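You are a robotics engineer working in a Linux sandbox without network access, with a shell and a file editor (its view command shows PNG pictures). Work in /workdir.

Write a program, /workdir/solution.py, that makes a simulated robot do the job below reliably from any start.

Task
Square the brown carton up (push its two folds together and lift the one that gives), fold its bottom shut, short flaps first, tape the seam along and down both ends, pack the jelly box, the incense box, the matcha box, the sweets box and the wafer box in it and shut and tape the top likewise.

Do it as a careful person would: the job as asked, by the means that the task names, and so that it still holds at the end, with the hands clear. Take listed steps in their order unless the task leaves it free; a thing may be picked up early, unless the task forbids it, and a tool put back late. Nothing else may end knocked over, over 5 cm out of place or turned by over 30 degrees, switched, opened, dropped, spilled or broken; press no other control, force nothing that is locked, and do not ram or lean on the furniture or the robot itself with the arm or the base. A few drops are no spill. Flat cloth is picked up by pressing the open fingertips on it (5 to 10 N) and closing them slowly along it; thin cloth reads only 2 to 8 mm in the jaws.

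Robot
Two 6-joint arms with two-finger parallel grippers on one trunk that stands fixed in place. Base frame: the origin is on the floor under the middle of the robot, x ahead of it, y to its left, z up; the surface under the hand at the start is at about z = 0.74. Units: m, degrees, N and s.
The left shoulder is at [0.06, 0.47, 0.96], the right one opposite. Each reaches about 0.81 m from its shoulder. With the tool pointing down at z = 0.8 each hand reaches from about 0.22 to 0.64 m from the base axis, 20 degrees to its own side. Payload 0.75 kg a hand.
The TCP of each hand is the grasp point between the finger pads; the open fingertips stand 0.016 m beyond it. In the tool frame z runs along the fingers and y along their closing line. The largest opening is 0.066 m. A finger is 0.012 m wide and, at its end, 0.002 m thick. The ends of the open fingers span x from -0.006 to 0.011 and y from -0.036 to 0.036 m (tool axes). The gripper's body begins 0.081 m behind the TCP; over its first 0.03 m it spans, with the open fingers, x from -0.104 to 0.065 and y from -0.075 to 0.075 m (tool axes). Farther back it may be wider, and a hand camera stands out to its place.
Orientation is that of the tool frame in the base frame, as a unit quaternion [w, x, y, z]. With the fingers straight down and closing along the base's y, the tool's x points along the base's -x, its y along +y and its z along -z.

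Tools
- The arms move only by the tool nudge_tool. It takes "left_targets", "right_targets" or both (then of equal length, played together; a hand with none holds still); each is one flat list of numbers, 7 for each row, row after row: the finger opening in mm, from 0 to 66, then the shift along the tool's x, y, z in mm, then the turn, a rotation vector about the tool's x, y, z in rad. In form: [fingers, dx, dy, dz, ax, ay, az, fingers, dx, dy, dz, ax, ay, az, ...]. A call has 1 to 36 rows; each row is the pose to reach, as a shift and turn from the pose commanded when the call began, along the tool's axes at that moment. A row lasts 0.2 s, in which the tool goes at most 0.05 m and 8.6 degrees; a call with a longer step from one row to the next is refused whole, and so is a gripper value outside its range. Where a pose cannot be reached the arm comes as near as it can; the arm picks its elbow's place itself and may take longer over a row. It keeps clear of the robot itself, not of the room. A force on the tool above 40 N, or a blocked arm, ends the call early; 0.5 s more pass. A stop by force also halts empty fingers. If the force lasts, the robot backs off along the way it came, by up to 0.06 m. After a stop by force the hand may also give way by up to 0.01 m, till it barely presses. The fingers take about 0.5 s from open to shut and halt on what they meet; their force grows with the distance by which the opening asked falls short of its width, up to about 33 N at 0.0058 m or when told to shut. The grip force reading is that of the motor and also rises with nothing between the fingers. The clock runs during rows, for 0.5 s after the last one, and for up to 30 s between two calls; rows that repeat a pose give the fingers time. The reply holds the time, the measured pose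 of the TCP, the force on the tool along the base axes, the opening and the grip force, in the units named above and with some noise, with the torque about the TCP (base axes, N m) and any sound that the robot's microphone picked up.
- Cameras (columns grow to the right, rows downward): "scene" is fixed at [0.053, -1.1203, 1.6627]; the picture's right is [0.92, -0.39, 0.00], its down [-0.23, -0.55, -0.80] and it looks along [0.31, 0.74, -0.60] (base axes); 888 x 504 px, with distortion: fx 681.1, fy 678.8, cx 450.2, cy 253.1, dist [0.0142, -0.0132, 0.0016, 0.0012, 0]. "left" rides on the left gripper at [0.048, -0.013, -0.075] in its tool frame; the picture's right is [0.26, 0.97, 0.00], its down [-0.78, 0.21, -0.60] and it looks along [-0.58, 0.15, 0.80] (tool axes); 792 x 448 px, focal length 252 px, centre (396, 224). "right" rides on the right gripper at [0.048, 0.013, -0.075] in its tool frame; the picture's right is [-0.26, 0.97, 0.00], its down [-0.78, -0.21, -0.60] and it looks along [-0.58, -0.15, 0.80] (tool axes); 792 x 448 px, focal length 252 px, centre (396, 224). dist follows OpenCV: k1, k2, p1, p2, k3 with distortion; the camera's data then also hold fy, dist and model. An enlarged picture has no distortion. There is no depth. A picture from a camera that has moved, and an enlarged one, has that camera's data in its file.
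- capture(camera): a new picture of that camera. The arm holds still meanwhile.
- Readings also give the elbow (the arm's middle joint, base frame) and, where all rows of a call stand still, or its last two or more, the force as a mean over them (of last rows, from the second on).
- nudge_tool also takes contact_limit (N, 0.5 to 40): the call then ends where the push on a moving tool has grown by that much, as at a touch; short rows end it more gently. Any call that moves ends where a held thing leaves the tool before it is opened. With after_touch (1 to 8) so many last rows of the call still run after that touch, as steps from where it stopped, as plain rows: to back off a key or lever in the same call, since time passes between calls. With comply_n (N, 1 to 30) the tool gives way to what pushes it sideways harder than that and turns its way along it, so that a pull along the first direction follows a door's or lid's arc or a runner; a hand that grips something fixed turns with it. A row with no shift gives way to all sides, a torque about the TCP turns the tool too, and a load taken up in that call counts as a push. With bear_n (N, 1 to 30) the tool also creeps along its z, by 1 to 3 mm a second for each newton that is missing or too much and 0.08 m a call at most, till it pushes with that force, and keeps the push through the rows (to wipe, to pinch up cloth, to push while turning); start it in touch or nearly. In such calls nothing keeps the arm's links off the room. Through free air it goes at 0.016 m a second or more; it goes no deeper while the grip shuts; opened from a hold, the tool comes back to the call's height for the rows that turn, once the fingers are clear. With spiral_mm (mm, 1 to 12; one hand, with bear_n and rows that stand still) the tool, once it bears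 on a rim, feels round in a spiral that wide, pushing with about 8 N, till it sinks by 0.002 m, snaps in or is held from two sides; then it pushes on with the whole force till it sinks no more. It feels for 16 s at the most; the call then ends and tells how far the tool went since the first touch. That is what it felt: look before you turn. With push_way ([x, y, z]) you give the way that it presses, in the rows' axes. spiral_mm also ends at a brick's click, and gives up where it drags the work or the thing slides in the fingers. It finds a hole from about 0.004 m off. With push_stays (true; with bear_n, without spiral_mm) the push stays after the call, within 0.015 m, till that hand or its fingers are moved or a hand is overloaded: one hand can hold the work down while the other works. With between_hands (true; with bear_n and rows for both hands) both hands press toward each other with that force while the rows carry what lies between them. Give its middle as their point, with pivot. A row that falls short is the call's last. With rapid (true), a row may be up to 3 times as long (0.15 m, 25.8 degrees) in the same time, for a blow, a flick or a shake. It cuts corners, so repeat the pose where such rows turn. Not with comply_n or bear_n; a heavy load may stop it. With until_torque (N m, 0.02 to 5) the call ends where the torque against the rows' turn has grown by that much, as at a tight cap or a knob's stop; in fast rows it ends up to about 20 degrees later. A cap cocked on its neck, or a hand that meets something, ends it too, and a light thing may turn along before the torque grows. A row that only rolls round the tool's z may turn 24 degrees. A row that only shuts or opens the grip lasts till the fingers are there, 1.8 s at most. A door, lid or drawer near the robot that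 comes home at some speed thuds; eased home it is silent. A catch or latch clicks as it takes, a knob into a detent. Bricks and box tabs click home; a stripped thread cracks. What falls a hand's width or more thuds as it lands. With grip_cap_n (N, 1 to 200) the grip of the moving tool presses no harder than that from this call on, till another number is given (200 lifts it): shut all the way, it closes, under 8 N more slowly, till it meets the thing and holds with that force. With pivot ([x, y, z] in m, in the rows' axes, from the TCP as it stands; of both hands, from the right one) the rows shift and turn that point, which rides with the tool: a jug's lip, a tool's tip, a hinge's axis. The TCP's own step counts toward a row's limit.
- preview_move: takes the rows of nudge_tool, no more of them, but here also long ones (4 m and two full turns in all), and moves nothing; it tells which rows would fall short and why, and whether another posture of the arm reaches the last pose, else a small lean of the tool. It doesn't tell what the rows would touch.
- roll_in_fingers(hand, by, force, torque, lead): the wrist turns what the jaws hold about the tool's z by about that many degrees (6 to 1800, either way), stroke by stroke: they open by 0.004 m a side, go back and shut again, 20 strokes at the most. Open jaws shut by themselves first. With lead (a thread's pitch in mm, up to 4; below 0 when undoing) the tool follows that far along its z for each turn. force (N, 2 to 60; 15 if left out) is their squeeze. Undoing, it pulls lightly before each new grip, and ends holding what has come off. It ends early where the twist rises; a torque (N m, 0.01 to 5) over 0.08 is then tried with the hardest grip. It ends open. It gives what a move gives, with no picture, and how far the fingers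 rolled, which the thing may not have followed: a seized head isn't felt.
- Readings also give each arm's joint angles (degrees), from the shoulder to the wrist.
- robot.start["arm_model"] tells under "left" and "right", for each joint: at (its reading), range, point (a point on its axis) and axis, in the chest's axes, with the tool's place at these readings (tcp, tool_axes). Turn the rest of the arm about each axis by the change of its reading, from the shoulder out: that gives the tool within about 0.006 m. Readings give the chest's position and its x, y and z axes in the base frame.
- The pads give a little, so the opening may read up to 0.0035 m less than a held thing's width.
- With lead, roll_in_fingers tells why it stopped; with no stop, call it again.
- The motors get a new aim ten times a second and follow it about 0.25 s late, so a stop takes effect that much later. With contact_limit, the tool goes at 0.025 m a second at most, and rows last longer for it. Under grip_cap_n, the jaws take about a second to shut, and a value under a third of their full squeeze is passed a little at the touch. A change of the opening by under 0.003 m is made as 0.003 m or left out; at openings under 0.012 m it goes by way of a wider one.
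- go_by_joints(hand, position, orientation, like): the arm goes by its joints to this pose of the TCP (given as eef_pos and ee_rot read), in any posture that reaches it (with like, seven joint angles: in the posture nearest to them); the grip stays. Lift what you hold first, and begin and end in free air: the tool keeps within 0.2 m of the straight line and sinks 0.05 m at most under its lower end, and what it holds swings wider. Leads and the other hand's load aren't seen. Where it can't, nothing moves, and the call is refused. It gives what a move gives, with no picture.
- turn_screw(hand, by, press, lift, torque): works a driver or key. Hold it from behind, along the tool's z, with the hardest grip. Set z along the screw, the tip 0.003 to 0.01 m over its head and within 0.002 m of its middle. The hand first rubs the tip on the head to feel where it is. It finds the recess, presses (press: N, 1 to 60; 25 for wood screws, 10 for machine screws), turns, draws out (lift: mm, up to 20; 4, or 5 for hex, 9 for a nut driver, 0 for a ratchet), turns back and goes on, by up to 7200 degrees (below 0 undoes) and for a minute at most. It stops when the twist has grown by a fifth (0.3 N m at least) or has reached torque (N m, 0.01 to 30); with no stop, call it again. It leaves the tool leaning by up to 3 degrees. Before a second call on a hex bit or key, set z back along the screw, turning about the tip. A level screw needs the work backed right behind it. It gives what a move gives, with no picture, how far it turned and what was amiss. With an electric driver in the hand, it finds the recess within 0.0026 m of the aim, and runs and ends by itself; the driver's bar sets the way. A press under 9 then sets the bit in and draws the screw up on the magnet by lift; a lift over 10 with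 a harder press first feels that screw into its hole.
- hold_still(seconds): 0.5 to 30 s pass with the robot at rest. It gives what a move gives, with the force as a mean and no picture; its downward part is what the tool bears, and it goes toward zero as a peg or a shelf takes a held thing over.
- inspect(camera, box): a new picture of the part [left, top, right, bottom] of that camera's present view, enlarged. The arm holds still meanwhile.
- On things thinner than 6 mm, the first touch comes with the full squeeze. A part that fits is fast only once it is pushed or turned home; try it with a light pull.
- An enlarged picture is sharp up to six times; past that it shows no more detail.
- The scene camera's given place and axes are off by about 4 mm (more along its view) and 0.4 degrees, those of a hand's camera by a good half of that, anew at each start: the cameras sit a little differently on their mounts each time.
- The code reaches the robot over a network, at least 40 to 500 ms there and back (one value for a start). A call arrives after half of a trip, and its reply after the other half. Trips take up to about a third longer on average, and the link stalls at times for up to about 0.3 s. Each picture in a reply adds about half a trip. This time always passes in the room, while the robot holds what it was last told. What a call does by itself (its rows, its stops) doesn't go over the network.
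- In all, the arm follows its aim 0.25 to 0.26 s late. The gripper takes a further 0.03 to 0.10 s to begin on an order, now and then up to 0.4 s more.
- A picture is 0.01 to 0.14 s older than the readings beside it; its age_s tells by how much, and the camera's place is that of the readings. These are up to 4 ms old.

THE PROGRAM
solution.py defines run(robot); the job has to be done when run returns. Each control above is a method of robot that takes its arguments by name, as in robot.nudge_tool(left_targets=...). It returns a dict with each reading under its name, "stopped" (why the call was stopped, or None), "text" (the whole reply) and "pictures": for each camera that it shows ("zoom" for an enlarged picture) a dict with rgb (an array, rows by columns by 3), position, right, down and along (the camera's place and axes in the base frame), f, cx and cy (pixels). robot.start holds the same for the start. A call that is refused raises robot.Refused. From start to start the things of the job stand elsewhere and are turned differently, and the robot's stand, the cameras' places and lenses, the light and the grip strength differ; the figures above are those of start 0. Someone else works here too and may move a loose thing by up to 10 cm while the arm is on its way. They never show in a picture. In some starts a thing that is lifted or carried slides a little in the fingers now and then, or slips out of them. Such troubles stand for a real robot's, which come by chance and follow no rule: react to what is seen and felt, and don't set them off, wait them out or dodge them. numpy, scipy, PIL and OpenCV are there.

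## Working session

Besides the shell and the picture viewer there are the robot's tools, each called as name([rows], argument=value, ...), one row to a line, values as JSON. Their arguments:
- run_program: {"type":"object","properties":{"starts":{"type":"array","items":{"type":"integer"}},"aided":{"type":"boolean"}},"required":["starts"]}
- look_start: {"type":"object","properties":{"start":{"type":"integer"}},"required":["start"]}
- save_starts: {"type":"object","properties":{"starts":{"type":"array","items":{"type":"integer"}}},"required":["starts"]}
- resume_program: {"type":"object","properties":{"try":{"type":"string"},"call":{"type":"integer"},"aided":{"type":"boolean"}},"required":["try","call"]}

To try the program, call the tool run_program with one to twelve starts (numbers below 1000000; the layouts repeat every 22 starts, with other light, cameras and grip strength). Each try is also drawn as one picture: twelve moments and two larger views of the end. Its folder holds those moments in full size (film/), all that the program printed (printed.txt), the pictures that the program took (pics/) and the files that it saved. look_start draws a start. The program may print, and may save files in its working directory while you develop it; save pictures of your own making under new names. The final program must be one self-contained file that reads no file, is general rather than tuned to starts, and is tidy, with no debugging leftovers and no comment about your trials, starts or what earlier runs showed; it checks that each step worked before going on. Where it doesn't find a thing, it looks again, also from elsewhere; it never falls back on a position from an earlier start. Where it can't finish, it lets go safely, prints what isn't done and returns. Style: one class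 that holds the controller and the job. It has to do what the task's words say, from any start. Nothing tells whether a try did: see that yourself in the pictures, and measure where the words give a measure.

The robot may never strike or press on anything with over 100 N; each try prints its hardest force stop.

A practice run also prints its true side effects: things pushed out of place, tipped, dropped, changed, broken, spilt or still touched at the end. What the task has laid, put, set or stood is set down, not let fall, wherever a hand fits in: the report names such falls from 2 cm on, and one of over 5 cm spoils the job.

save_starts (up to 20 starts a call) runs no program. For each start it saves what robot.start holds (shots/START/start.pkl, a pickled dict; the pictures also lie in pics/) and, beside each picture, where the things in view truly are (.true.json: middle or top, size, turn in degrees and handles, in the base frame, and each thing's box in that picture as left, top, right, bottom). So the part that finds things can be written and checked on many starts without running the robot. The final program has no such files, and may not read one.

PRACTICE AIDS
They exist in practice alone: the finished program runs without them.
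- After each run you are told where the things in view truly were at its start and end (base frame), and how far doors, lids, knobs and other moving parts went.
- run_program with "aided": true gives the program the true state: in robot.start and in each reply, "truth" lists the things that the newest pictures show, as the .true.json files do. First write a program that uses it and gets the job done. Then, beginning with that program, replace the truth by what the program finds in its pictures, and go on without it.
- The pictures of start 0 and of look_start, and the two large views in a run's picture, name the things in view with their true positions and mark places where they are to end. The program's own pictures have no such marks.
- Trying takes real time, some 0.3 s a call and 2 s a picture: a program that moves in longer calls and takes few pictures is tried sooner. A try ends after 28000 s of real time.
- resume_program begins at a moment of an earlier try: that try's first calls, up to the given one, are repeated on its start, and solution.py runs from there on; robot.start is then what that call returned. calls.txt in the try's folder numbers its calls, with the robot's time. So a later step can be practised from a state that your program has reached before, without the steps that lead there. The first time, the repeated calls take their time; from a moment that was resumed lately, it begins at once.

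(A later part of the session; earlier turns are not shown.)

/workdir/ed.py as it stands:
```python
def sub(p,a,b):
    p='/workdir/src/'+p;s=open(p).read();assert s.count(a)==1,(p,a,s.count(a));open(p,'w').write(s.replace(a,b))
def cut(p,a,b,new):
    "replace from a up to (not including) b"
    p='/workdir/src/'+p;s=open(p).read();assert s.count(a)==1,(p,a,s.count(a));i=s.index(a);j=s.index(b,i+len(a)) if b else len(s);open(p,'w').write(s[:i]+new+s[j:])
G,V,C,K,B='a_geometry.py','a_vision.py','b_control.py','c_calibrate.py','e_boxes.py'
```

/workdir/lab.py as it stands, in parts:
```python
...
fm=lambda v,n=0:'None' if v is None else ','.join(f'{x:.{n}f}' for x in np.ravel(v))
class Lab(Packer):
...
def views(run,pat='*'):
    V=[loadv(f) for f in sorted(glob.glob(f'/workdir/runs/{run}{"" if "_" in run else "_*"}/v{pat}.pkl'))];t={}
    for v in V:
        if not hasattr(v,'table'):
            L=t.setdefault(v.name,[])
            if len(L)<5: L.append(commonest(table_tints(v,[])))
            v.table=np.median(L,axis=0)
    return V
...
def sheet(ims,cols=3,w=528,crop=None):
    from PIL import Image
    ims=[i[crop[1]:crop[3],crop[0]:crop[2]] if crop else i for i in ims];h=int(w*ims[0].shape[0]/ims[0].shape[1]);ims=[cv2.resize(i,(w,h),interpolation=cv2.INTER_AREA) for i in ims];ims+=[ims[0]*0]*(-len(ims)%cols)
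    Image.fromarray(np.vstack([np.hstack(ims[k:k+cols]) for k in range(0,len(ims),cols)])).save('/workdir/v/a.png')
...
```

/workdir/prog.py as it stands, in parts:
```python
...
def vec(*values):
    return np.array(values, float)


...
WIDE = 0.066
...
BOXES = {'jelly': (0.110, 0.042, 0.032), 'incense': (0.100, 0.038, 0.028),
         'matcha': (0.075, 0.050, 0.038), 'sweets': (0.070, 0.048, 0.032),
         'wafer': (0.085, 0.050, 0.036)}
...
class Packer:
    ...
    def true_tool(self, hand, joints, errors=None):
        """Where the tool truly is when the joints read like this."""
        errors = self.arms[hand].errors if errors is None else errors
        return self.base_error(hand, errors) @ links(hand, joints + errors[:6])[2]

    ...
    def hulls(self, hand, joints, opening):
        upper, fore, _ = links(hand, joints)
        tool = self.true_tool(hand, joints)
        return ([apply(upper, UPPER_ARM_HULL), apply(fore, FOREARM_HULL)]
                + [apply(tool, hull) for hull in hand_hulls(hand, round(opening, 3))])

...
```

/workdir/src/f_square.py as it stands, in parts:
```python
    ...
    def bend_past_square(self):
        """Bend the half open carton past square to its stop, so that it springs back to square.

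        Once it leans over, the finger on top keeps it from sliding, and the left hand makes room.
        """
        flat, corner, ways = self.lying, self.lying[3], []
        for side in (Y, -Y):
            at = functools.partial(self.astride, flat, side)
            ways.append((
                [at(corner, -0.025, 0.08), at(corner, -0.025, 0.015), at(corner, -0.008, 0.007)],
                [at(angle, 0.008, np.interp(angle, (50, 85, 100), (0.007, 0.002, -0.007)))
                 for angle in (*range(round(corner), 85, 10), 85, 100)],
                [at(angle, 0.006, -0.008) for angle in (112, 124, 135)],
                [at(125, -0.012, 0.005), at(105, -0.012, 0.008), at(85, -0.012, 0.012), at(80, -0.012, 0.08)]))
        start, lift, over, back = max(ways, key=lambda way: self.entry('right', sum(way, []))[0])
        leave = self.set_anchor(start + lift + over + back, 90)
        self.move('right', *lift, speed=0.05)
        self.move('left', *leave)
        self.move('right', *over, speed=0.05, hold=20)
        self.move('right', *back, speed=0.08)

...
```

resume_program(try="100_start1", call=219, aided=true)

```text
start 1: the program ran to its end; ended at 691 s after 52 calls; force stops 0; side effects: none; picture: runs/101_start1/film.png
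truly, at the start (base frame, m): jelly box middle [0.301, 0.047, 0.756], turned -133.0 degrees; brown carton inside top [0.488, -0.286, 0.818], turned -90.0 degrees; incense box middle [0.416, -0.061, 0.754], turned -78.0 degrees; matcha box middle [0.611, -0.101, 0.759], turned 85.0 degrees; sweets box middle [0.289, -0.074, 0.756], turned -9.0 degrees; wafer box middle [0.509, 0.037, 0.758], turned 106.0 degrees; brown carton back bottom flap middle [0.443, -0.436, 0.751], turned to 0.0 degrees (shut 90.0, open 0.0); brown carton back wall middle [0.532, -0.436, 0.751], turned to 178.0 degrees (shut 90.0, open 0.0); brown carton front bottom flap middle [0.444, -0.286, 0.742], turned to 0.0 degrees (shut 90.0, open 0.0); brown carton left bottom flap middle [0.448, -0.251, 0.748], turned to 0.0 degrees (shut 90.0, open 0.0); brown carton right bottom flap middle [0.447, -0.471, 0.744], turned to -0.0 degrees (shut 90.0, open 0.0); brown carton left wall middle [0.533, -0.251, 0.748], turned to 2.0 degrees (shut 90.0, open 0.0); brown carton right wall middle [0.532, -0.472, 0.744], turned to 2.0 degrees (shut 90.0, open 0.0); brown carton back top flap middle [0.621, -0.437, 0.751], turned to 0.0 degrees (shut 90.0, open 0.0); brown carton front top flap middle [0.622, -0.287, 0.742], turned to 0.0 degrees (shut 90.0, open 0.0); brown carton left top flap middle [0.618, -0.252, 0.748], turned to 0.0 degrees (shut 90.0, open 0.0)
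truly, at the end (base frame, m): brown carton middle [0.431, -0.042, 0.866], turned 91.0 degrees; jelly box middle [0.365, 0.208, 0.756], turned -90.0 degrees; brown carton inside top [0.354, -0.044, 0.911], turned 91.0 degrees; incense box middle [0.502, 0.213, 0.754], turned -90.0 degrees; matcha box middle [0.434, 0.211, 0.759], turned 90.0 degrees; sweets box middle [0.296, 0.213, 0.756], turned 90.0 degrees; wafer box middle [0.569, 0.211, 0.758], turned 90.0 degrees; brown carton left bottom flap middle [0.356, -0.155, 0.951], turned to 0.0 degrees (shut 90.0, open 0.0); brown carton left wall middle [0.356, -0.155, 0.866], turned to 89.2 degrees (shut 90.0, open 0.0); red tape gun middle [0.488, -0.664, 0.769], turned -4.0 degrees; brown carton left top flap middle [0.356, -0.155, 0.782], turned to 0.0 degrees (shut 90.0, open 0.0); brown carton right bottom flap middle [0.352, 0.069, 0.951], turned to -0.0 degrees (shut 90.0, open 0.0); brown carton back bottom flap middle [0.276, -0.043, 0.955], turned to -0.9 degrees (shut 90.0, open 0.0)
truly, parts that move: brown carton back bottom flap turns from 90 (shut) to 0 (open) degrees: 0 at the start, -0.9 to 1.7 on the way, -0.9 at the end; brown carton back wall turns from 90 (shut) to 0 (open) degrees: 178 at the start, 45 to 178 on the way, 90.8 at the end; brown carton front bottom flap turns from 90 (shut) to 0 (open) degrees: 0 at the start, 0 to 0.2 on the way, 0.2 at the end; brown carton left bottom flap turns from 90 (shut) to 0 (open) degrees: 0 at the start, 0 to 0 on the way, 0 at the end; brown carton right bottom flap turns from 90 (shut) to 0 (open) degrees: -0 at the start, -0 to -0 on the way, -0 at the end; brown carton left wall turns from 90 (shut) to 0 (open) degrees: 2 at the start, 2 to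 135 on the way, 89.2 at the end; brown carton right wall turns from 90 (shut) to 0 (open) degrees: 2 at the start, 2 to 135 on the way, 89.2 at the end; brown carton back top flap turns from 90 (shut) to 0 (open) degrees: 0 at the start, -0.1 to 0 on the way, -0.1 at the end
The carton is packed and taped. | troubles 0 cpu 24
```

```bash
cd /workdir; cat runs/101_start1/log.txt | cut -c1-170 | head -40
```

```text
#223 see_lying 417,-142,-90,22 | root 415,-143 yaw -90.2 +n tilt 0 w 22 
[l223 call 223 t=560]
 231 l tip -118,2,1 F -10,-9,8 o0 r tip 201,-2,71 F 1,-2,-9 o66 | root 415,-137 yaw -90.3 +n tilt 0 w 28 
 232 l tip -118,2,1 F -10,-8,8 o0 r tip 183,-1,99 F 2,-0,-8 o66 | root 415,-135 yaw -90.3 +n tilt 0 w 39 
 233 l tip -118,2,1 F -10,-7,8 o0 r tip 157,-0,121 F 2,-1,-8 o66 | root 416,-135 yaw -90.2 +n tilt 0 w 52 
 234 l tip -118,2,1 F -8,-8,9 o0 r tip 129,2,135 F 5,-3,-3 o66 | root 416,-135 yaw -89.8 +n tilt 3 w 61 
 235 l tip -118,2,1 F -7,-5,8 o0 r tip 100,5,149 F 12,-9,6 o66 | root 417,-136 yaw -89.5 +n tilt 4 w 74 
 236 l tip -118,2,1 F -8,-6,9 o0 r tip 67,9,150 F 15,-7,13 o66 | root 419,-136 yaw -88.6 +n tilt 3 w 91 
 237 l tip -118,3,1 F -7,-6,7 o0 r tip 58,5,141 F 13,-12,9 o66 | root 419,-136 yaw -89.3 +n tilt 0 w 98 
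 238 l tip -175,1,53 F 8,10,-8 o0 r tip 55,4,140 F 6,-7,5 o66 | root 419,-136 yaw -89.4 +n tilt 0 w 99 
 239 l tip -210,1,134 F 8,10,-5 o0 r tip 54,5,140 F 5,-6,5 o66 | root 419,-136 yaw -89.4 +n tilt 0 w 100 
 240 l tip -231,0,198 F -0,-1,-8 o0 r tip 54,5,140 F 5,-5,5 o66 | root 419,-136 yaw -89.4 +n tilt 0 w 100 
 241 l tip -231,0,199 F 2,0,-6 o0 r tip 24,3,129 F 4,-9,7 o66 | root 418,-135 yaw -89.5 +n tilt 0 w 114 
 242 l tip -231,1,200 F 2,2,-6 o0 r tip 3,2,103 F 5,-8,4 o66 | root 418,-141 yaw -89.7 +n tilt 0 w 132 
 243 l tip -231,1,201 F 1,2,-6 o0 r tip -1,1,98 F 7,-9,6 o66 | root 418,-142 yaw -89.7 +n tilt 0 w 135 
 244 l tip -231,1,201 F 1,1,-5 o0 r tip -1,2,98 F 6,-9,6 o66 | root 418,-141 yaw -89.6 +n tilt 0 w 135 
 245 l tip -231,1,202 F 1,2,-4 o0 r tip -1,2,98 F 6,-7,6 o66 | root 418,-141 yaw -89.6 +n tilt 0 w 135 
 246 l tip -231,2,202 F 2,1,-5 o0 r tip -1,2,98 F 5,-7,6 o66 | root 419,-141 yaw -89.6 +n tilt 0 w 135 
 247 l tip -231,2,202 F 2,2,-4 o0 r tip -1,2,98 F 4,-6,6 o66 | root 419,-141 yaw -89.6 +n tilt 0 w 135 
 248 l tip -231,2,203 F 2,2,-4 o0 r tip -1,2,98 F 4,-6,5 o66 | root 419,-141 yaw -89.6 +n tilt 0 w 135 
 249 l tip -231,2,203 F 2,2,-3 o0 r tip 33,-0,127 F -8,11,-4 o66 | root 417,-146 yaw -89.7 +n tilt 0 w 116 
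 250 l tip -231,2,204 F 2,2,-4 o0 r tip 91,1,149 F -6,11,-2 o66 | root 417,-146 yaw -89.6 +n tilt 0 w 92 
 251 l tip -231,2,204 F 3,3,-4 o0 r tip 122,-0,193 F -1,-1,-7 o66 | root 417,-146 yaw -89.6 +n tilt 0 w 91 
 252 l tip -231,2,204 F 3,3,-3 o0 r tip 132,1,219 F -1,-1,-7 o66 | root 417,-146 yaw -89.6 +n tilt 0 w 91 
#256 see_lying 418,-145,-90,91 | root 417,-146 yaw -89.6 +n tilt 0 w 91 
[l256 call 256 t=625]
#269 true 354,-43,-89,89,-1,0,0,-0 err 2,2,-0,0,2,0,1,0 score 209  
The carton is packed and taped.
```

```bash
cd /workdir; python3 - <<'E'
import sys;sys.path.insert(0,'/workdir')
from ed import *
sub('f_square.py',"np.interp(angle, (50, 85, 100), (0.007, 0.002, -0.007))","np.interp(angle, (35, 55, 100), (0.007, 0.002, -0.006))")
E
for k in 5 6; do echo "== $k"; grep -B3 -A2 Trouble runs/098_start$k/log.txt | cut -c1-190; done; echo == 4; sed -n '/\[taped/,$p' runs/098_start4/log.txt | cut -c1-170 | head -40; cat src/i_pack.py
```

```text
== 5
   !18 left hand out of reach, approached as far as the arm can: row 27 (row 27: joint 4 at its end (1 is at the shoulder); short by 0.012 m and 0.0 degrees)
     q 15,-7,94,91,0,-6 F12,-5,-0
#18 calibrate RAISED a move was cut short: out of reach
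Trouble: a move was cut short: out of reach
#67 calibrate 501.9,-147.9,-90.0,2.0 | root 500,-148 yaw -90.2 +n tilt 0 w 2 
[cal call 67 t=224]
== 6
#491 see_packed incense -29,-7,-32 yaw -1 tilt 7 e0,-5,-1 tilt7 | mid 350,-3,792 yaw 91.0 +v tilt 
   !496 stopped in row 4 (left hand): the force on the tool passed its limit at 40 N (the readings are from after the stop); the commanded pose is now the measured one
     q 49,18,118,-1,38,-45 F-3,3,0
Trouble: a move was cut short: stopped in row 4 (left hand): the force on the tool passed its limit at 40 N (the readings are from after the stop); the commanded pose is now the measured one
#504 true 350,-3,-89,90,-32,0,-32,-0 err 1,-5,-1,0,2,1,2,0 score 174  
#506 see_packed jelly 20,-8,-30 yaw -1 tilt 6; incense -32,-4,-32 yaw -2 tilt 7; matcha 80,-8,-26 yaw 1 tilt 0; wafer -90,-9,-27 yaw 1 tilt 0 | mid 350,-3,792 yaw 91.0 +v tilt 
== 4
[taped call 421 t=1342]
#431 true 370,-109,-90,87,90,90,90,90 err 2,-1,-0,0,-2,-2,-2,-2 score 94 taped 
   !435 stopped in row 5 (left hand): the force on the tool passed its limit at 40 N (the readings are from after the stop); the commanded pose is now the measured one
     q 37,40,108,-64,-64,-150 F1,0,2 3,38,127,-92,-77,-161 F5,1,-7
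Trouble: a move was cut short: stopped in row 5 (left hand): the force on the tool passed its limit at 40 N (the readings are from after the stop); the commanded pose is 
   !440 left hand out of reach, approached as far as the arm can: row 11 (row 11: joint 6 at its end (1 is at the shoulder); short by 0.013 m and 2.0 degrees)
     q 63,2,112,-46,-0,-157 F5,0,-4
   low score 86
#449 true 370,-109,-90,87,90,90,90,90 err 2,-1,-0,1,-2,-2,-2,-2 score 86 taped 
   !453 stopped in row 5 (left hand): the force on the tool passed its limit at 40 N (the readings are from after the stop); the commanded pose is now the measured one
     q 37,40,108,-64,-64,-151 F-1,3,4 3,38,127,-92,-77,-162 F0,-0,-2
Trouble: a move was cut short: stopped in row 5 (left hand): the force on the tool passed its limit at 40 N (the readings are from after the stop); the commanded pose is 
   !458 left hand out of reach, approached as far as the arm can: row 11 (row 11: the arm can't take that pose from this posture; short by 0.006 m and 2.0 degrees)
     q 59,8,102,-49,-1,-123 F4,-0,-3
   !459 left hand out of reach, approached as far as the arm can: row 1 (row 1: the arm can't take that pose from this posture; short by 0.015 m and 5.0 degrees)
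     q 59,8,102,-48,-1,-125 F5,-4,-3
#467 true 370,-109,-90,87,90,90,90,90 err 1,-1,-0,0,-2,-2,-2,-2 score 95 taped 
   !470 stopped in row 5 (left hand): the force on the tool passed its limit at 40 N (the readings are from after the stop); the commanded pose is now the measured one
     q 37,40,109,-63,-64,-151 F0,2,3 3,38,127,-92,-77,-162 F3,0,-6
Trouble: a move was cut short: stopped in row 5 (left hand): the force on the tool passed its limit at 40 N (the readings are from after the stop); the commanded pose is 
   !475 left hand out of reach, approached as far as the arm can: row 11 (row 11: the arm can't take that pose from this posture; short by 0.019 m and 4.0 degrees)
     q 60,12,103,-48,-1,-134 F4,-1,-4
   low score 76
#483 true 370,-109,-90,87,90,90,90,90 err 1,-1,-0,0,-2,-2,-2,-2 score 76 taped 
   !486 stopped in row 5 (left hand): the force on the tool passed its limit at 40 N (the readings are from after the stop); the commanded pose is now the measured one
     q 37,40,109,-64,-64,-151 F-1,2,4 4,38,127,-92,-77,-162 F6,0,-7
Trouble: a move was cut short: stopped in row 5 (left hand): the force on the tool passed its limit at 40 N (the readings are from after the stop); the commanded pose is 
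   !491 left hand out of reach, approached as far as the arm can: row 11 (row 11: the arm can't take that pose from this posture; short by 0.007 m and 3.0 degrees)
     q 58,12,100,-50,-2,-112 F3,0,-4
#499 true 370,-109,-90,87,90,90,90,90 err 1,-1,-0,0,-2,-2,-2,-2 score 114 taped 
Trouble: could not turn the carton over
Not done: turning the carton over, packing the boxes, folding the top shut, taping the top

    # ------------------------------------------------------------ turning over and packing

    @staticmethod
    def at_end(hand, tilt, press):
        """Open fingers against the hand's own end wall, around a point on the carton's axis."""
        out = SIDE[hand] * X
        rotation = leaning(-out, -tilt)
        return tips_at(out * (0.1145 - press) - 0.003 * rotation[:, 0], rotation, 0.016)

    def turning_way(self, hand, place, press=0.006):
        """A hand's way when the carton is lifted by its ends and rolled over about its length."""
        def at(height, turned, tilt, depth=press):
            return level(*place, height) @ pose((0, 0, 0), spin(turned * X)) @ self.at_end(hand, tilt, depth)
        first, last = at(0.832, 0, 79, -0.02), at(0.829, -180, 98, -0.02)
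        return [shifted(first, 0.1 * Z), first, at(0.832, 0, 79), at(0.872, 0, 85),
                *(at(0.955, turned, 90) for turned in np.linspace(0, -180, 7)),
                at(0.869, -180, 98), at(0.829, -180, 98), last, shifted(last, 0.14 * Z)]

    def squeeze(self):
        """By how much, together, the carton's ends keep the hands from where they aim."""
        return sum((self.tool(hand) - self.aim(hand))[:3, 3] @ self.carton[:3, 0] * SIDE[hand]
                   for hand in HANDS)

    def roll_carton(self):
        """Roll the carton from its open flaps onto its taped bottom, under an even squeeze."""
        places = [vec(x, y, -90) for y in (-0.09, -0.11, -0.13, -0.15) for x in (0.37, 0.39)]
        self.bring_carton(next((place for place in places if all(
            self.is_open(hand, self.turning_way(hand, place), WIDE, ['carton']) for hand in HANDS)),
            places[-1]))
        place, press = self.standing[:3], 0.005
        ways = {hand: self.turning_way(hand, place) for hand in HANDS}
        self.enter(ways, WIDE)
        self.stretch(ways, 1, 2)
        for first, last in ((2, 3), (2, 3), (2, 3), (3, 4), (4, 5), (5, 7), (7, 9), (9, 11), (11, 13)):
            ways = {hand: self.turning_way(hand, place, press) for hand in HANDS}
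            self.stretch(ways, first, last, speed=0.05, turn=35)
            press += 0.4 * (0.013 - self.squeeze())
            if press > 0.02:
                raise RuntimeError('the carton is not between the hands')
        self.note_standing(UPRIGHT, vec(*place, 90, 0, 0, 0, 0))
        self.stretch(ways, 13, 14, speed=0.04)
        self.stretch(ways, 14)

    def turn_over(self):
        self.persist('turn the carton over', self.roll_carton, lambda: self.height == UPRIGHT)

    def splay_long_flaps(self):
        """Bend both long flaps outward at once, to make room for a hand between them."""
        ways = {}
        for hand, name in zip(HANDS, ('far', 'near')):
            rotation = leaning(-SIDE[hand] * X, -35)
            arc = [self.at_flap(name, angle, rotation, 0.055, -0.008, -SIDE[hand] * 0.01)
                   for angle in (18, 0, -25, -50, -75, -40, -10)]
            ways[hand] = [shifted(arc[0], 0.06 * Z), *arc,
                          shifted(arc[-1], 0.08 * Z + 0.06 * SIDE[hand] * self.carton[:3, 0])]
        self.enter(ways, 0)
        self.stretch(ways, 1, 6, speed=0.05)
        self.wait(3)
        self.expect(near=-30, far=-30)
        self.stretch(ways, 6, speed=0.08)

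    def over_floor(self, along, above):
        """The left hand upright in the carton, its tips so far along it and above its floor."""
        return self.carton @ tips_at(vec(along, -0.008, above - SHORT_HINGE + 0.0015), leaning(-Y, 0))

    def in_carton(self, name):
        """How far along and across the carton a box lies, and how far it is from lying across."""
        box = self.boxes[name]
        return (*apply(inverse(self.carton), box.frame[:3, 3])[:2],
                wrap(box.values[2] - self.standing[2] - 90, 180))

    def is_inside(self, name):
        return name in self.things and self.boxes[name].base > TABLE

    def is_packed(self, name):
        (along, _, askew), (goal, lift) = self.in_carton(name), PACKING[name]
        return (abs(self.boxes[name].base - FLOOR - lift) < 0.007 and name in self.things
                and abs(along - goal) < (0.008 if abs(goal) > 0.05 else 0.012) and abs(askew) < 15)

    def can_push(self, name):
        (along, _, askew), goal = self.in_carton(name), PACKING[name][0]
        return self.is_inside(name) and abs(goal) > 0.05 and along * np.sign(goal) > 0.01 and abs(askew) < 30

    def see_packed(self, names):
        """Look into the carton from above for these boxes, and on the table for the lost ones."""
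        hover = self.over_floor(-0.002, 0.195) @ pose((0, 0, 0), about_z(15))
        self.enter({'left': [hover, self.over_floor(0, 0.02)]}, WIDE)
        views = [trace_lines(self.picture('left'))]
        found = search(functools.partial(standing_carton, UPRIGHT), self.standing, (0.1, 0.1, 12),
                       (0.008, 0.008, 4), views, self.obstacles('carton'), line_scores)[1]
        if not self.is_at(found[:3], 0.012):
            raise RuntimeError('the carton has moved')
        for name in names:
            box = self.boxes[name]
            if self.is_inside(name) and not self.spot_box(name, views, box.values, (0.036, 0.06, 30),
                                                          box.base, [box.size]):
                del self.things[name]
            if name not in self.things:
                any(self.spot_box(name, views, self.standing[:3], (0.06, 0.1, 90), FLOOR + lift)
                    for lift in (0, 0.033))
        lost = [name for name in BOXES if name not in self.things]
        if lost:
            self.find_boxes(*lost)

    def pack_box(self, name):
        """Lay a box across the carton, as near to its place as the hand gets."""
        size, (along, lift) = self.boxes[name].size, PACKING[name]
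        grips = [shifted(grip, (size[2] / 2 - 0.014) * Z) for grip in self.box_grips()[:2]]
        grip = next((grip for grip in grips if self.can_hold('left', name, self.boxes[name].values, grip)), None)
        if grip is None:
            self.park_boxes()
            return
        if not self.take_box('left', name, grip):
            return
        self.shift('left', 0.06 * Z, speed=0.1)
        along, rest = np.clip(along, -0.028, 0.028), lift + size[2] - 0.014
        way = [self.over_floor(-0.02, 0.212), self.over_floor(min(along, 0.005), 0.11),
               self.over_floor(along, rest + 0.045), self.over_floor(along, rest + 0.004)]
        self.enter({'left': way})
        self.check_hold('left', name)
        self.move('left', *way[1:3], speed=0.08)
        self.move('left', way[3], speed=0.04, hold=1)
        self.arms['left'].load = []
        self.note_box(name, size, vec(*way[3][:2, 3], self.standing[2] + 90), FLOOR + lift)
        self.grip('left', min(size[1] + 0.007, WIDE), grip_cap_n=200)
        self.move('left', way[2], speed=0.06)
        self.move('left', *way[1::-1])

    def steadying_way(self):
        """The right hand's way to the corner of a long flap, by which it holds the carton still."""
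        ways = []
        for name, steep, side in itertools.product(('far', 'near'), (45, 60, 30), (1, -1)):
            out, angle = Y if name == 'far' else -Y, self.flap(name)
            up = Z * cos(angle) - out * sin(angle)
            rotation = axes(-X * cos(steep) - up * sin(steep), side * up)
            pinch = self.at_flap(name, angle, rotation, 0.05, BOARD / 2, 0.08)
            ways.append([pinch @ pose(-0.07 * Z), pinch])
        return self.best_way('right', ways, 0.04)

    def push_box(self, name):
        """Push a packed box along the floor to its place, at the last by opening the fingers."""
        (along, across, _), goal, size = self.in_carton(name), PACKING[name][0], self.boxes[name].size
        side, rest = np.sign(goal - along), PACKING[name][1] + 0.022
        behind = np.clip(along - side * (size[1] / 2 + 0.018), -0.026, 0.026)
        face = goal - side * (size[1] / 2 + 0.006)
        reach = np.clip(face, -0.023, 0.023)
        steadying = self.steadying_way()
        self.enter({'right': steadying}, 0.04)
        self.move('right', steadying[1], speed=0.06)
        self.pinch_card('right')
        self.arms['left'].opening = 0
        self.move('left', self.over_floor(min(behind, 0.005), 0.11), self.over_floor(behind, rest + 0.045))
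        self.move('left', self.over_floor(behind, rest), speed=0.06)
        self.move('left', self.over_floor(reach, rest), speed=0.04)
        for opening in np.linspace(0, min(2 * abs(face - reach), WIDE), 5)[1:]:
            self.grip('left', opening)
        self.move('left', self.over_floor(reach - side * 0.004, rest + 0.045), speed=0.06)
        self.move('left', self.over_floor(0, 0.11), self.over_floor(-0.02, 0.212))
        self.grip('right', 0.03)
        self.move('right', steadying[0])
        self.note_box(name, size, self.boxes[name].values + (goal - along) * self.carton[:3, 0],
                      self.boxes[name].base)

    def open_top(self):
        self.bring_carton(BENCH[UPRIGHT])
        self.persist('splay the long flaps', self.splay_long_flaps,
                     lambda: max(self.flap('near'), self.flap('far')) < -20)

    def find_packed_carton(self):
        """Find the carton again and bring it back to the bench, with the boxes that are in it."""
        inside = {name: inverse(self.carton) @ self.boxes[name].frame
                  for name in BOXES if self.is_inside(name)}
        for name in inside:
            del self.things[name]
        try:
            self.see_standing()
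            self.open_top()
        finally:
            for name, frame in inside.items():
                frame, box = self.carton @ frame, self.boxes[name]
                self.note_box(name, box.size, vec(*frame[:2, 3], bearing(frame[:, 0])), box.base)

    def pack(self):
        """Pack the boxes, four side by side and one on top, clear of the flaps' way."""
        self.open_top()
        names, retouches, lost = list(PACKING), 0, False
        for _ in range(30):
            try:
                if lost:
                    self.find_packed_carton()
                elif self.can_push(names[0]):
                    self.push_box(names[0])
                else:
                    self.pack_box(names[0])
                self.see_packed(names)
                lost, retouches = False, retouches + self.is_inside(names[0])
            except RuntimeError as trouble:
                self.recover(trouble)
                lost = True
            while not lost and (self.is_packed(names[0]) or self.is_inside(names[0]) and retouches > 3):
                names, retouches = names[1:], 0
                if not names:
                    self.things = {name: shape for name, shape in self.things.items() if name not in BOXES}
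                    return
        raise TimeoutError('not all of the boxes are in the carton')
```

```bash
cd /workdir; grep -E "^ ?(43[0-7])\b" runs/098_start4/calls.txt | cut -c1-260; python3 - <<'E'
from lab import *
s=Lab(None,'098_start4:taped')
for n,b in s.boxes.items(): print(n,fm(b.values*(1000,1000,1)),fm(vec(*s.T[n+' box']['centre'])*1000),s.T[n+' box']['yaw'])
print(fm(s.arms['left'].errors,3))
for h,q in (('left',vec(37,40,108,-64,-64,-150)),('right',vec(3,38,127,-92,-77,-161))):
    T=s.true_tool(h,q);print(h,fm(T[:3,3]*1000),fm(T[:3,2],2),fm(T[:3,0],2))
    for hull in s.hulls(h,q,WIDE): print('  ',fm(hull.min(0)*1000),fm(hull.max(0)*1000))
E
ls runs/098_start4/film | head -20
```

```text
430 1377.9 s nudge_tool
431 1378.4 s capture
432 1393.4 s nudge_tool
433 1396.2 s nudge_tool
434 1403.4 s nudge_tool
435 1405.7 s nudge_tool
436 1407.2 s nudge_tool
437 1408.8 s nudge_tool
incense 503,208,90 524,206,754 86.0
matcha 435,210,90 480,207,759 86.0
sweets 299,206,90 298,207,756 90.0
wafer 571,216,270 572,216,758 -90.0
jelly 367,212,90 370,225,756 -91.0
-0.466,0.470,-0.296,1.775,0.110,-1.142,-0.323,0.046,0.118,-0.000,0.001,0.001,0.325,-0.043,-0.011,-0.001,0.001,0.001
left 380,37,868 0.00,-0.99,-0.15 0.01,-0.15,0.99
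   12,265,938 312,522,1235
   200,188,881 419,380,1170
   314,19,848 347,98,906
   413,20,847 447,99,904
   306,90,848 341,120,909
   420,90,847 455,120,908
   305,110,856 456,149,907
   353,134,778 406,181,867
   354,98,903 408,143,949
   345,140,849 416,260,935
right 372,-264,830 0.02,0.98,-0.20 0.02,0.20,0.98
   30,-516,938 336,-411,1242
   255,-505,862 400,-411,1169
   406,-328,812 438,-247,869
   304,-325,814 340,-245,871
   410,-350,812 445,-316,874
   296,-347,814 332,-313,876
   294,-378,823 446,-334,875
   341,-412,747 396,-360,837
   343,-368,871 399,-321,916
   332,-487,817 406,-363,909
00_0s.png
01_46s.png
02_109s.png
03_180s.png
04_249s.png
05_348s.png
06_545s.png
07_776s.png
08_964s.png
09_1142s.png
10_1416s.png
11_1642s.png
```

```bash
cd /workdir; grep -c "out of reach, appr" runs/098_start*/log.txt; sed -n '/\[parked/,/\[taped/p' runs/098_start4/log.txt | cut -c1-150 | head -40;  echo == 2; sed -n '/\[over/,$p' runs/098_start2/log.txt | cut -c1-200 | head -36
```

```text
runs/098_start0/log.txt:0
runs/098_start1/log.txt:0
runs/098_start2/log.txt:0
runs/098_start3/log.txt:0
runs/098_start4/log.txt:6
runs/098_start5/log.txt:2
runs/098_start6/log.txt:0
runs/098_start9/log.txt:0
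[parked call 150 t=443]
#159 see_lying 453,-181,-112,2 | root 451,-180 yaw -111.7 +n tilt 0 w 2 
#166 see_lying 451,-163,-112,2 | root 449,-163 yaw -111.6 +n tilt 0 w 2 
#173 see_lying 419,-155,-94,2 | root 417,-155 yaw -93.7 +n tilt 0 w 2 
#180 see_lying 412,-151,-91,2 | root 411,-152 yaw -90.6 +n tilt 0 w 2 
#208 calibrate 411.4,-152.7,-90.7,2.0 | root 411,-152 yaw -90.6 +n tilt 0 w 2 
#231 see_lying 408,-102,-91,30 | root 407,-101 yaw -90.7 +n tilt 0 w 30 
#250 see_lying RAISED the lying carton was not found
Trouble: the lying carton was not found
Trouble: the carton is not in the fingers
#267 see_lying 406,-34,-93,25 | root 405,-33 yaw -93.2 +n tilt 0 w 25 
   !271 stopped in row 3 (left hand): the force on the tool passed its limit at 40 N (the readings are from after the stop); the commanded pose is now
     q 32,41,100,80,41,-37 F1,0,6 14,17,123,37,40,-102 F3,0,-1
Trouble: a move was cut short: stopped in row 3 (left hand): the force on the tool passed its limit at 40 N (the readings are from after the stop); th
#280 see_lying 406,-34,-93,25 | root 405,-33 yaw -93.2 +n tilt 0 w 25 
   !284 stopped in row 3 (left hand): the force on the tool passed its limit at 40 N (the readings are from after the stop); the commanded pose is now
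     q 32,41,100,80,41,-38 F0,1,6 14,17,123,37,40,-102 F3,0,-2
Trouble: a move was cut short: stopped in row 3 (left hand): the force on the tool passed its limit at 40 N (the readings are from after the stop); th
#293 see_lying 406,-34,-93,25 | root 405,-33 yaw -93.2 +n tilt 0 w 25 
#309 see_lying 420,31,-93,90 | root 420,31 yaw -93.3 +n tilt 0 w 90 
#322 true 356,-42,-89,89,1,1,0,0 err 1,-1,-0,-0,2,-0,-1,0 score 200  
[stand call 322 t=988]
#332 true 356,-43,-89,89,1,78,0,77 err 1,-2,-0,0,1,2,-0,2 score 198  
#345 wedge_short_flaps mid 357,-42,866 yaw 91.6 -v tilt 0 w 89 lb=95 rb=93
#366 true 353,-46,-91,88,53,88,53,88 err 3,-1,-0,0,-11,-0,-1,2 score 155  
[shut call 366 t=1127]
#376 true 385,-139,-39,87,53,89,52,89 err -0,-1,-0,0,1,1,-1,1 score 126  
   !377 left hand out of reach, approached as far as the arm can: row 12 (row 12: the arm can't take that pose from this posture; short by 0.005 m and
     q 47,-14,98,102,-0,-35 F7,-12,2
#389 see_held_gun H -16,-0,-30 th 36.6 a 0.4 o 21.6 est -16,0,-33 36.5
#394 see_held_gun H -17,2,-29 th 36.9 a 0.7 o 21.6 est -16,0,-31 36.9
#396 roll_tape start r
#397 roll_tape first end rrr
#401 roll_tape seam rrrrrrr
#402 roll_tape second end r
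#403 roll_tape finish 
   !404 heard: snap
#406 see_held_gun H -17,-2,-29 th 37.5 a -3.0 o 22.1 est -17,-0,-12 41.0
#413 put_gun_back at 411,-651,11 true 411,-650,769,11.0 tilt 0
#417 true 387,-127,-37,87,90,90,90,90 err 1,-1,0,-0,-2,-2,-2,-2 score 102 taped 
== 2
[over call 347 t=1074]
#358 true 353,1,-88,92,1,0,-0,-0 err 3,-3,0,-0,-0,-1,1,-0 score 233  
#367 true 352,-2,-91,92,-31,0,-32,-0 err 3,-3,0,-0,-1,-0,2,-0 score 249  
#383 see_packed wafer -30,-10,-28 yaw -1 tilt 6 e2,-4,0 tilt6 | mid 352,-2,792 yaw 89.3 +v tilt 
#399 see_packed wafer -92,-8,-27 yaw 1 tilt 0 e2,-3,0 | mid 353,2,792 yaw 88.7 +v tilt 0
#427 find_boxes m:4,-3,0
#429 see_packed  | mid 353,2,792 yaw 88.7 +v tilt 0
Trouble: the matcha box cannot be reached
#456 find_boxes RAISED the jelly box was not found
Trouble: the jelly box was not found
#463 true 353,2,-91,92,-31,0,-32,-0 err 2,-4,0,-0,1,-1,1,-0 score 243  
#490 find_boxes RAISED the jelly box was not found
#490 see_packed RAISED the jelly box was not found
Trouble: the jelly box was not found
#496 true 353,2,-91,92,-31,0,-32,-0 err 2,-3,0,-0,-1,0,1,-1 score 250  
#523 find_boxes RAISED the jelly box was not found
#523 see_packed RAISED the jelly box was not found
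Trouble: the jelly box was not found
#529 true 353,2,-91,92,-31,0,-32,-0 err 2,-3,0,-0,0,0,1,-0 score 245  
#556 find_boxes RAISED the jelly box was not found
#556 see_packed RAISED the jelly box was not found
Trouble: the jelly box was not found
#562 true 353,2,-91,92,-31,0,-32,-0 err 2,-3,0,-0,-1,0,1,-0 score 254  
#589 find_boxes RAISED the jelly box was not found
#589 see_packed RAISED the jelly box was not found
Trouble: the jelly box was not found
#595 true 353,2,-91,92,-31,0,-32,-0 err 2,-4,0,-0,1,-1,0,-1 score 226  
#622 find_boxes RAISED the jelly box was not found
#622 see_packed RAISED the jelly box was not found
Trouble: the jelly box was not found
#628 true 353,2,-91,92,-31,0,-32,-0 err 2,-4,0,-0,1,-1,1,-1 score 236  
#655 find_boxes RAISED the jelly box was not found
#655 see_packed RAISED the jelly box was not found
Trouble: the jelly box was not found
#661 true 353,2,-91,92,-31,0,-32,-0 err 2,-4,0,-0,1,1,0,-1 score 228  
#663 see_packed  | mid 353,2,792 yaw 88.7 +v tilt 0
```

```bash
cd /workdir; cat src/e_boxes.py
```

```text
    # ------------------------------------------------------------ the boxes on the table

    def note_box(self, name, size, values, base=TABLE):
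        self.boxes[name] = SimpleNamespace(size=size, values=values, base=base,
                                           frame=level(*values, base + size[2] / 2))
        self.things[name] = [part(self.boxes[name].frame, size)]

    def spot_box(self, name, views, guess, reach, base=TABLE, sizes=None):
        """Note where the views show a box, flat or on its side, and tell whether they do."""
        length, width, height = BOXES[name]
        others, options = self.obstacles(name, 'room'), []
        for size in sizes or ((length, width, height), (length, height, width)):
            model = functools.partial(lying_box, name, size, base=base)
            found = locate(model, guess, reach, views, others)
            apart = distance(outline_points(model(found.values), 3), others) > -0.008
            least_score, least_tried = (0.3, 25) if base == TABLE else (0.1, 18)
            least_share = 0.4 if reach[0] < 0.05 and size == self.boxes[name].size else 0.55
            if apart and found.score > least_score and found.tried > least_tried and found.share > least_share:
                options.append((found.share - 0.15 * (size[2] > size[1]), size, found.values))
                if found.share > 0.8:
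                    break
        if options:
            self.note_box(name, *max(options, key=lambda option: option[0])[1:], base)
        return bool(options)

    def find_boxes(self, *names):
        """Search the table for these boxes, from one place after another."""
        missing = list(names)
        self.go_home(*HANDS, posture=ASIDE)
        for name in names:
            self.things.pop(name, None)
        targets = [vec(x, y, TABLE) for x, y in ((0.45, 0.08), (0.55, -0.1), (0.33, 0.1), (0.55, 0.2))]
        for view in self.overviews(*targets):
            for name in tuple(missing):
                if self.spot_box(name, [view], vec(0.48, 0, 0), (0.28, 0.42, 90)):
                    missing.remove(name)
            if not missing:
                return
        raise RuntimeError(f'the {missing[0]} box was not found')

    def review_boxes(self, hand, name):
        """Look at a box and its neighbours from close by, and tell whether it was still there."""
        view, place = self.picture(hand), self.boxes[name].values
        for other, box in list(self.boxes.items()):
            if other != name and other in self.things and box.base == TABLE and norm((box.values - place)[:2]) < 0.13:
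                self.spot_box(other, [view], box.values, (0.012, 0.012, 0), box.base, [box.size])
        there = self.spot_box(name, [view], place, (0.036, 0.036, 30), self.boxes[name].base)
        if not there:
            self.find_boxes(name)
        return there

    @staticmethod
    def box_grips():
        """Tool poses that take a box by its long sides, in its frame, the plainest first."""
        leans = sorted(itertools.product((0, 12, -12, 24, -24, 35, 45), (0, 5, -5)),
                       key=lambda lean: abs(lean[0]) + 6 * abs(lean[1]))
        return [tips_at(0.002 * Z, about_z(turn) @ spin(roll * X) @ leaning(X, tilt), 0.012)
                for tilt, roll in leans for turn in (0, 180)]

    @staticmethod
    def box_way(tool):
        """The way to a tool pose at a box, from where the camera sees it well."""
        return [shifted(tool, 0.09 * unit(0.5 * Z - tool[:3, 2])), tool]

    def jaws_for(self, name):
        return min(self.boxes[name].size[1] + 0.016, WIDE)

    def can_hold(self, hand, name, values, grip):
        """Whether the hand can come to a box that lies at x, y, yaw and lift it."""
        tool = level(*values, self.boxes[name].frame[2, 3]) @ grip
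        return self.is_open(hand, self.box_way(tool) + [shifted(tool, 0.07 * Z)],
                            self.jaws_for(name), (name,))

    def room_at(self, name, values):
        """How far a box would lie from the other things at x, y, yaw."""
        return distance(outline_points(lying_box(name, self.boxes[name].size, values), 5), self.obstacles(name))

    def is_vacant(self, name, values):
        return self.room_at(name, values) > 0.01

    def plan_shift(self, name, hands, places):
        """A hand, a grip and one of the places, so that the box can be carried there."""
        for hand in hands:
            held = list(itertools.islice((grip for grip in self.box_grips() if self.can_hold(
                hand, name, self.boxes[name].values, grip)), 8))
            for grip, place, turn in itertools.product(held, places, (0, 180)):
                if self.can_hold(hand, name, place + (0, 0, turn), grip):
                    return functools.partial(self.shift_box, name, hand, grip, place + (0, 0, turn))
        return None

    def plan_direct(self, name):
        return self.is_vacant(name, SLOTS[name]) and self.plan_shift(name, ['left'], [SLOTS[name]])

    def plan_relay(self, name):
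        """Carry a box to a free place at which the left hand takes it from straight above."""
        place = self.boxes[name].values
        if place[1] < 0.12 and (not self.is_vacant(name, SLOTS[name]) or self.plan_direct(name)):
            return None
        stops = [vec(x, y, yaw) for x, y in ((0.35, 0.02), (0.39, 0.03), (0.32, -0.01), (0.33, 0.06),
                                             (0.42, 0.06), (0.38, 0.09), (0.46, 0.09))
                 for yaw in (-50, 55, 0, 90, 25, -25)]
        return self.plan_shift(name, HANDS, [
            stop for stop in stops if self.is_vacant(name, stop)
            and any(self.can_hold('left', name, stop, grip) for grip in self.box_grips()[:2])])

    def rake_ways(self, hand, name, tilt, pull):
        """An opening, and ways on which the upper finger presses on a box and draws it along."""
        box = self.boxes[name]
        out = unit((box.frame[:3, 3] - SHOULDER[hand]) * (1, 1, 0))
        opening = min((box.size[2] - 0.011) / sin(tilt), 0.05)
        shares = np.abs(out @ box.frame[:3, :2]) + 1e-6
        edge = (np.divide(box.size[:2], 2) / shares).min() + 0.006 * shares.min() / shares.max()
        tip = (box.frame[:3, 3] + Z * (box.size[2] / 2 - 0.005)
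               + out * min(opening * cos(tilt) - 0.004 - edge, 0.006))
        middle = tip - (out * cos(tilt) + Z * sin(tilt)) * opening / 2
        rotations = [axes(out * sin(tilt) - Z * cos(tilt), side * cross(Z, out)) for side in (1, -1)]
        tools = [tips_at(middle - 0.003 * turn[:, 0], turn, 0.016) for turn in rotations]
        return opening, [[shifted(tool, by) for by in (0.065 * Z - 0.05 * out, 0.02 * Z - 0.008 * out,
                                                       0 * Z, pull, pull + 0.065 * Z - 0.02 * out)]
                         for tool in tools]

    def can_take(self, name, values):
        return any(self.can_hold(hand, name, values, grip) for hand in HANDS for grip in self.box_grips())

    def plan_rake(self, name):
        """Draw a box that cannot be gripped where it lies to a better place."""
        def remoteness(values):
            return min(norm((values + 0.07 * end * heading(values[2]) - SHOULDER[hand])[:2])
                       + 0.008 * SIDE[hand] for hand in HANDS for end in (1, -1))

        def is_clear(pull):
            return (place[0] + pull[0] > 0.33 and place[1] + pull[1] < max(place[1], 0.2)
                    and self.room_at(name, place + pull) > 0.012
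                    and all(self.room_at(name, place + pull * done) > least for done in np.arange(1, 8) / 8))

        place = self.boxes[name].values
        if self.can_take(name, place):
            return None
        least, options = min(self.room_at(name, place) - 0.002, 0.008), []
        for hand, length, aside in itertools.product(HANDS, (0.04, 0.07, 0.1, 0.13, 0.16), range(-96, 97, 12)):
            pull = length * heading(bearing(SHOULDER[hand] - place) + aside)
            if norm((SHOULDER[hand] - place)[:2]) < 0.75 and is_clear(pull):
                options.append((max(remoteness(place + pull), 0.5) + length * (0.8 - 0.5 * cos(aside)),
                                hand, pull))
        options.sort(key=lambda option: option[0])
        for _, hand, pull in itertools.chain(
                (option for option in options[:40] if self.can_take(name, place + 0.85 * option[2])),
                (option for option in options if remoteness(place + option[2]) < remoteness(place) - 0.02)):
            for tilt in (30, 38, 45, 52):
                opening, ways = self.rake_ways(hand, name, tilt, pull)
                for way in ways:
                    if self.is_open(hand, way, opening, [name]):
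                        return functools.partial(self.rake_box, name, hand, way, opening)
        return None

    def is_unmoved(self, hand, name):
        """Look at a box, and tell whether it lies where it was thought to."""
        before = self.boxes[name].frame
        self.look(hand, before[:3, 3], bearing(before[:3, 3] - SHOULDER[hand]), 50, 0.25, 0.6)
        return self.review_boxes(hand, name) and steps(before, self.boxes[name].frame, 0.007, 6) == 1

    def rake_box(self, name, hand, way, opening):
        self.go_home(OTHER[hand])
        if self.is_unmoved(hand, name):
            self.enter({hand: way}, opening)
            self.move(hand, way[1])
            self.move(hand, *way[2:4], speed=0.04)
            self.note_box(name, self.boxes[name].size,
                          self.boxes[name].values + 0.9 * (way[3] - way[2])[:3, 3])
            self.move(hand, way[4])
            self.is_unmoved(hand, name)

    def take_box(self, hand, name, grip):
        """Grip a box unless it has moved. A steep hand looks at it on the way down."""
        self.go_home(OTHER[hand])
        steep, planned = grip[2, 2] < -cos(30), self.boxes[name].frame
        if not steep and not self.is_unmoved(hand, name):
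            return False
        way = self.box_way(self.boxes[name].frame @ grip)
        self.enter({hand: way + [shifted(way[-1], 0.07 * Z)]}, self.jaws_for(name))
        for station in (1, 3):
            if steep and not (self.review_boxes(hand, name)
                              and steps(planned, self.boxes[name].frame, 0.012, 9) == 1):
                return False
            self.move(hand, between(*self.box_way(self.boxes[name].frame @ grip), 4)[station],
                      speed=0.08, hold=1)
        self.grip(hand, 0, grip_cap_n=8)
        self.check_hold(hand, name)
        del self.things[name]
        self.arms[hand].load = [part(inverse(grip), self.boxes[name].size)]
        self.arms[hand].origin = self.aim(hand)
        return True

    def check_hold(self, hand, name):
        if not -0.008 < self.read_opening(hand) - self.boxes[name].size[1] < 0.008:
            raise RuntimeError(f'the {name} box is not in the fingers')

    def leave_box(self, hand, name, place):
        self.arms[hand].load = []
        self.note_box(name, self.boxes[name].size, place)
        self.grip(hand, self.jaws_for(name), grip_cap_n=200)
        self.move(hand, self.box_way(self.aim(hand))[0])
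        if self.aim(hand)[2, 2] < -cos(30):
            self.review_boxes(hand, name)
        else:
            self.is_unmoved(hand, name)

    def shift_box(self, name, hand, grip, place):
        if self.take_box(hand, name, grip):
            tool = level(*place, self.boxes[name].frame[2, 3]) @ grip
            self.shift(hand, 0.07 * Z, speed=0.1)
            self.enter({hand: [shifted(tool, 0.07 * Z), tool, self.box_way(tool)[0]]})
            self.check_hold(hand, name)
            self.move(hand, tool, speed=0.07, hold=1)
            self.leave_box(hand, name, place)

    def is_parked(self, name):
        miss = self.boxes[name].values - SLOTS[name]
        return abs(miss[0]) < 0.007 and abs(miss[1]) < 0.02 and abs(wrap(miss[2], 180)) < 8

    def plan_parking(self, names, failures):
        """The plainest step that helps one of these boxes along, and has not failed too often."""
        neighbours = [other for other in self.boxes if other in self.things and other not in names
                      and not self.is_inside(other)
                      and any(norm((self.boxes[other].values - self.boxes[name].values)[:2]) < 0.12
                              for name in names)]
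        choices = [*itertools.product((self.plan_direct, self.plan_relay, self.plan_rake), names),
                   *itertools.product([self.plan_relay], neighbours)]
        for planner, name in sorted(choices, key=lambda choice: failures[choice] // 3):
            step = planner(name)
            if step:
                failures[self.plan_direct, name] += 3 * (name in neighbours)
                failures[planner, name] += 1
                return step
        raise RuntimeError(f'the {names[0]} box cannot be reached')

    def park_boxes(self):
        """Set the boxes side by side, out of the carton's way and within easy reach."""
        failures = collections.Counter()
        for _ in range(30):
            names = sorted((name for name in BOXES if not (self.is_inside(name) or self.is_parked(name))),
                           key=lambda name: norm(self.boxes[name].frame[:3, 3] - SHOULDER['left']))
            if not names:
                return
            try:
                self.plan_parking(names, failures)()
            except RuntimeError as trouble:
                self.recover(trouble)
                self.find_boxes(*(name for name in BOXES if not self.is_inside(name)))
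        raise RuntimeError('the boxes could not be set aside')
```

```bash
cd /workdir; python3 - <<'E'
from lab import *
V=views('098_start2','0[34]*')
last=None
for v in V:
    if v.call<345 or v.call>460: continue
    t=' '.join(f"{n[0]}:{fm(vec(*v.truth[n+' box']['centre'])*1000)},{v.truth[n+' box']['yaw']:.0f},t{v.truth[n+' box']['tilt']}" for n in BOXES)
    print(v.call,v.name,t if t!=last else '');last=t
S=[v for v in V if 399<v.call<457]
sheet([v.rgb for v in S[:9]],3,520)
print([v.call for v in S[:9]])
E
grep -E "^(39[89]|40[0-9]) " runs/098_start2/calls.txt
```

```text
345 left j:363,213,756,-90,t0 i:499,214,754,90,t0 m:432,210,759,-90,t0 s:295,212,756,90,t0 w:569,215,758,-90,t0
347 right 
356 left 
358 right 
365 left 
367 right 
370 left 
372 left 
383 left j:363,213,756,-90,t0 i:499,214,754,90,t0 m:432,210,759,-90,t0 s:295,212,756,90,t0 w:345,25,764,179,t6
399 left j:363,213,756,-90,t0 i:499,214,754,90,t0 m:432,210,759,-90,t0 s:295,212,756,90,t0 w:348,87,765,-179,t0
402 left 
404 left j:363,213,756,-90,t0 i:499,214,754,90,t0 m:438,173,759,-91,t0 s:295,212,756,90,t0 w:348,87,765,-179,t0
408 scene 
411 left 
414 right 
416 right 
419 left 
421 left 
424 right 
427 left 
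429 left 
434 scene 
437 left 
440 right 
442 right 
445 left 
447 left 
450 right 
453 left 
456 right 
[402, 404, 408, 411, 414, 416, 419, 421, 424]
398 1230.6 s nudge_tool
399 1230.9 s capture
400 1237.5 s nudge_tool
401 1242.2 s nudge_tool
402 1242.4 s capture
403 1244.3 s nudge_tool
404 1244.5 s capture
405 1252.9 s nudge_tool
406 1254.7 s nudge_tool
407 1258.1 s nudge_tool
408 1258.3 s capture
409 1262.2 s nudge_tool
```

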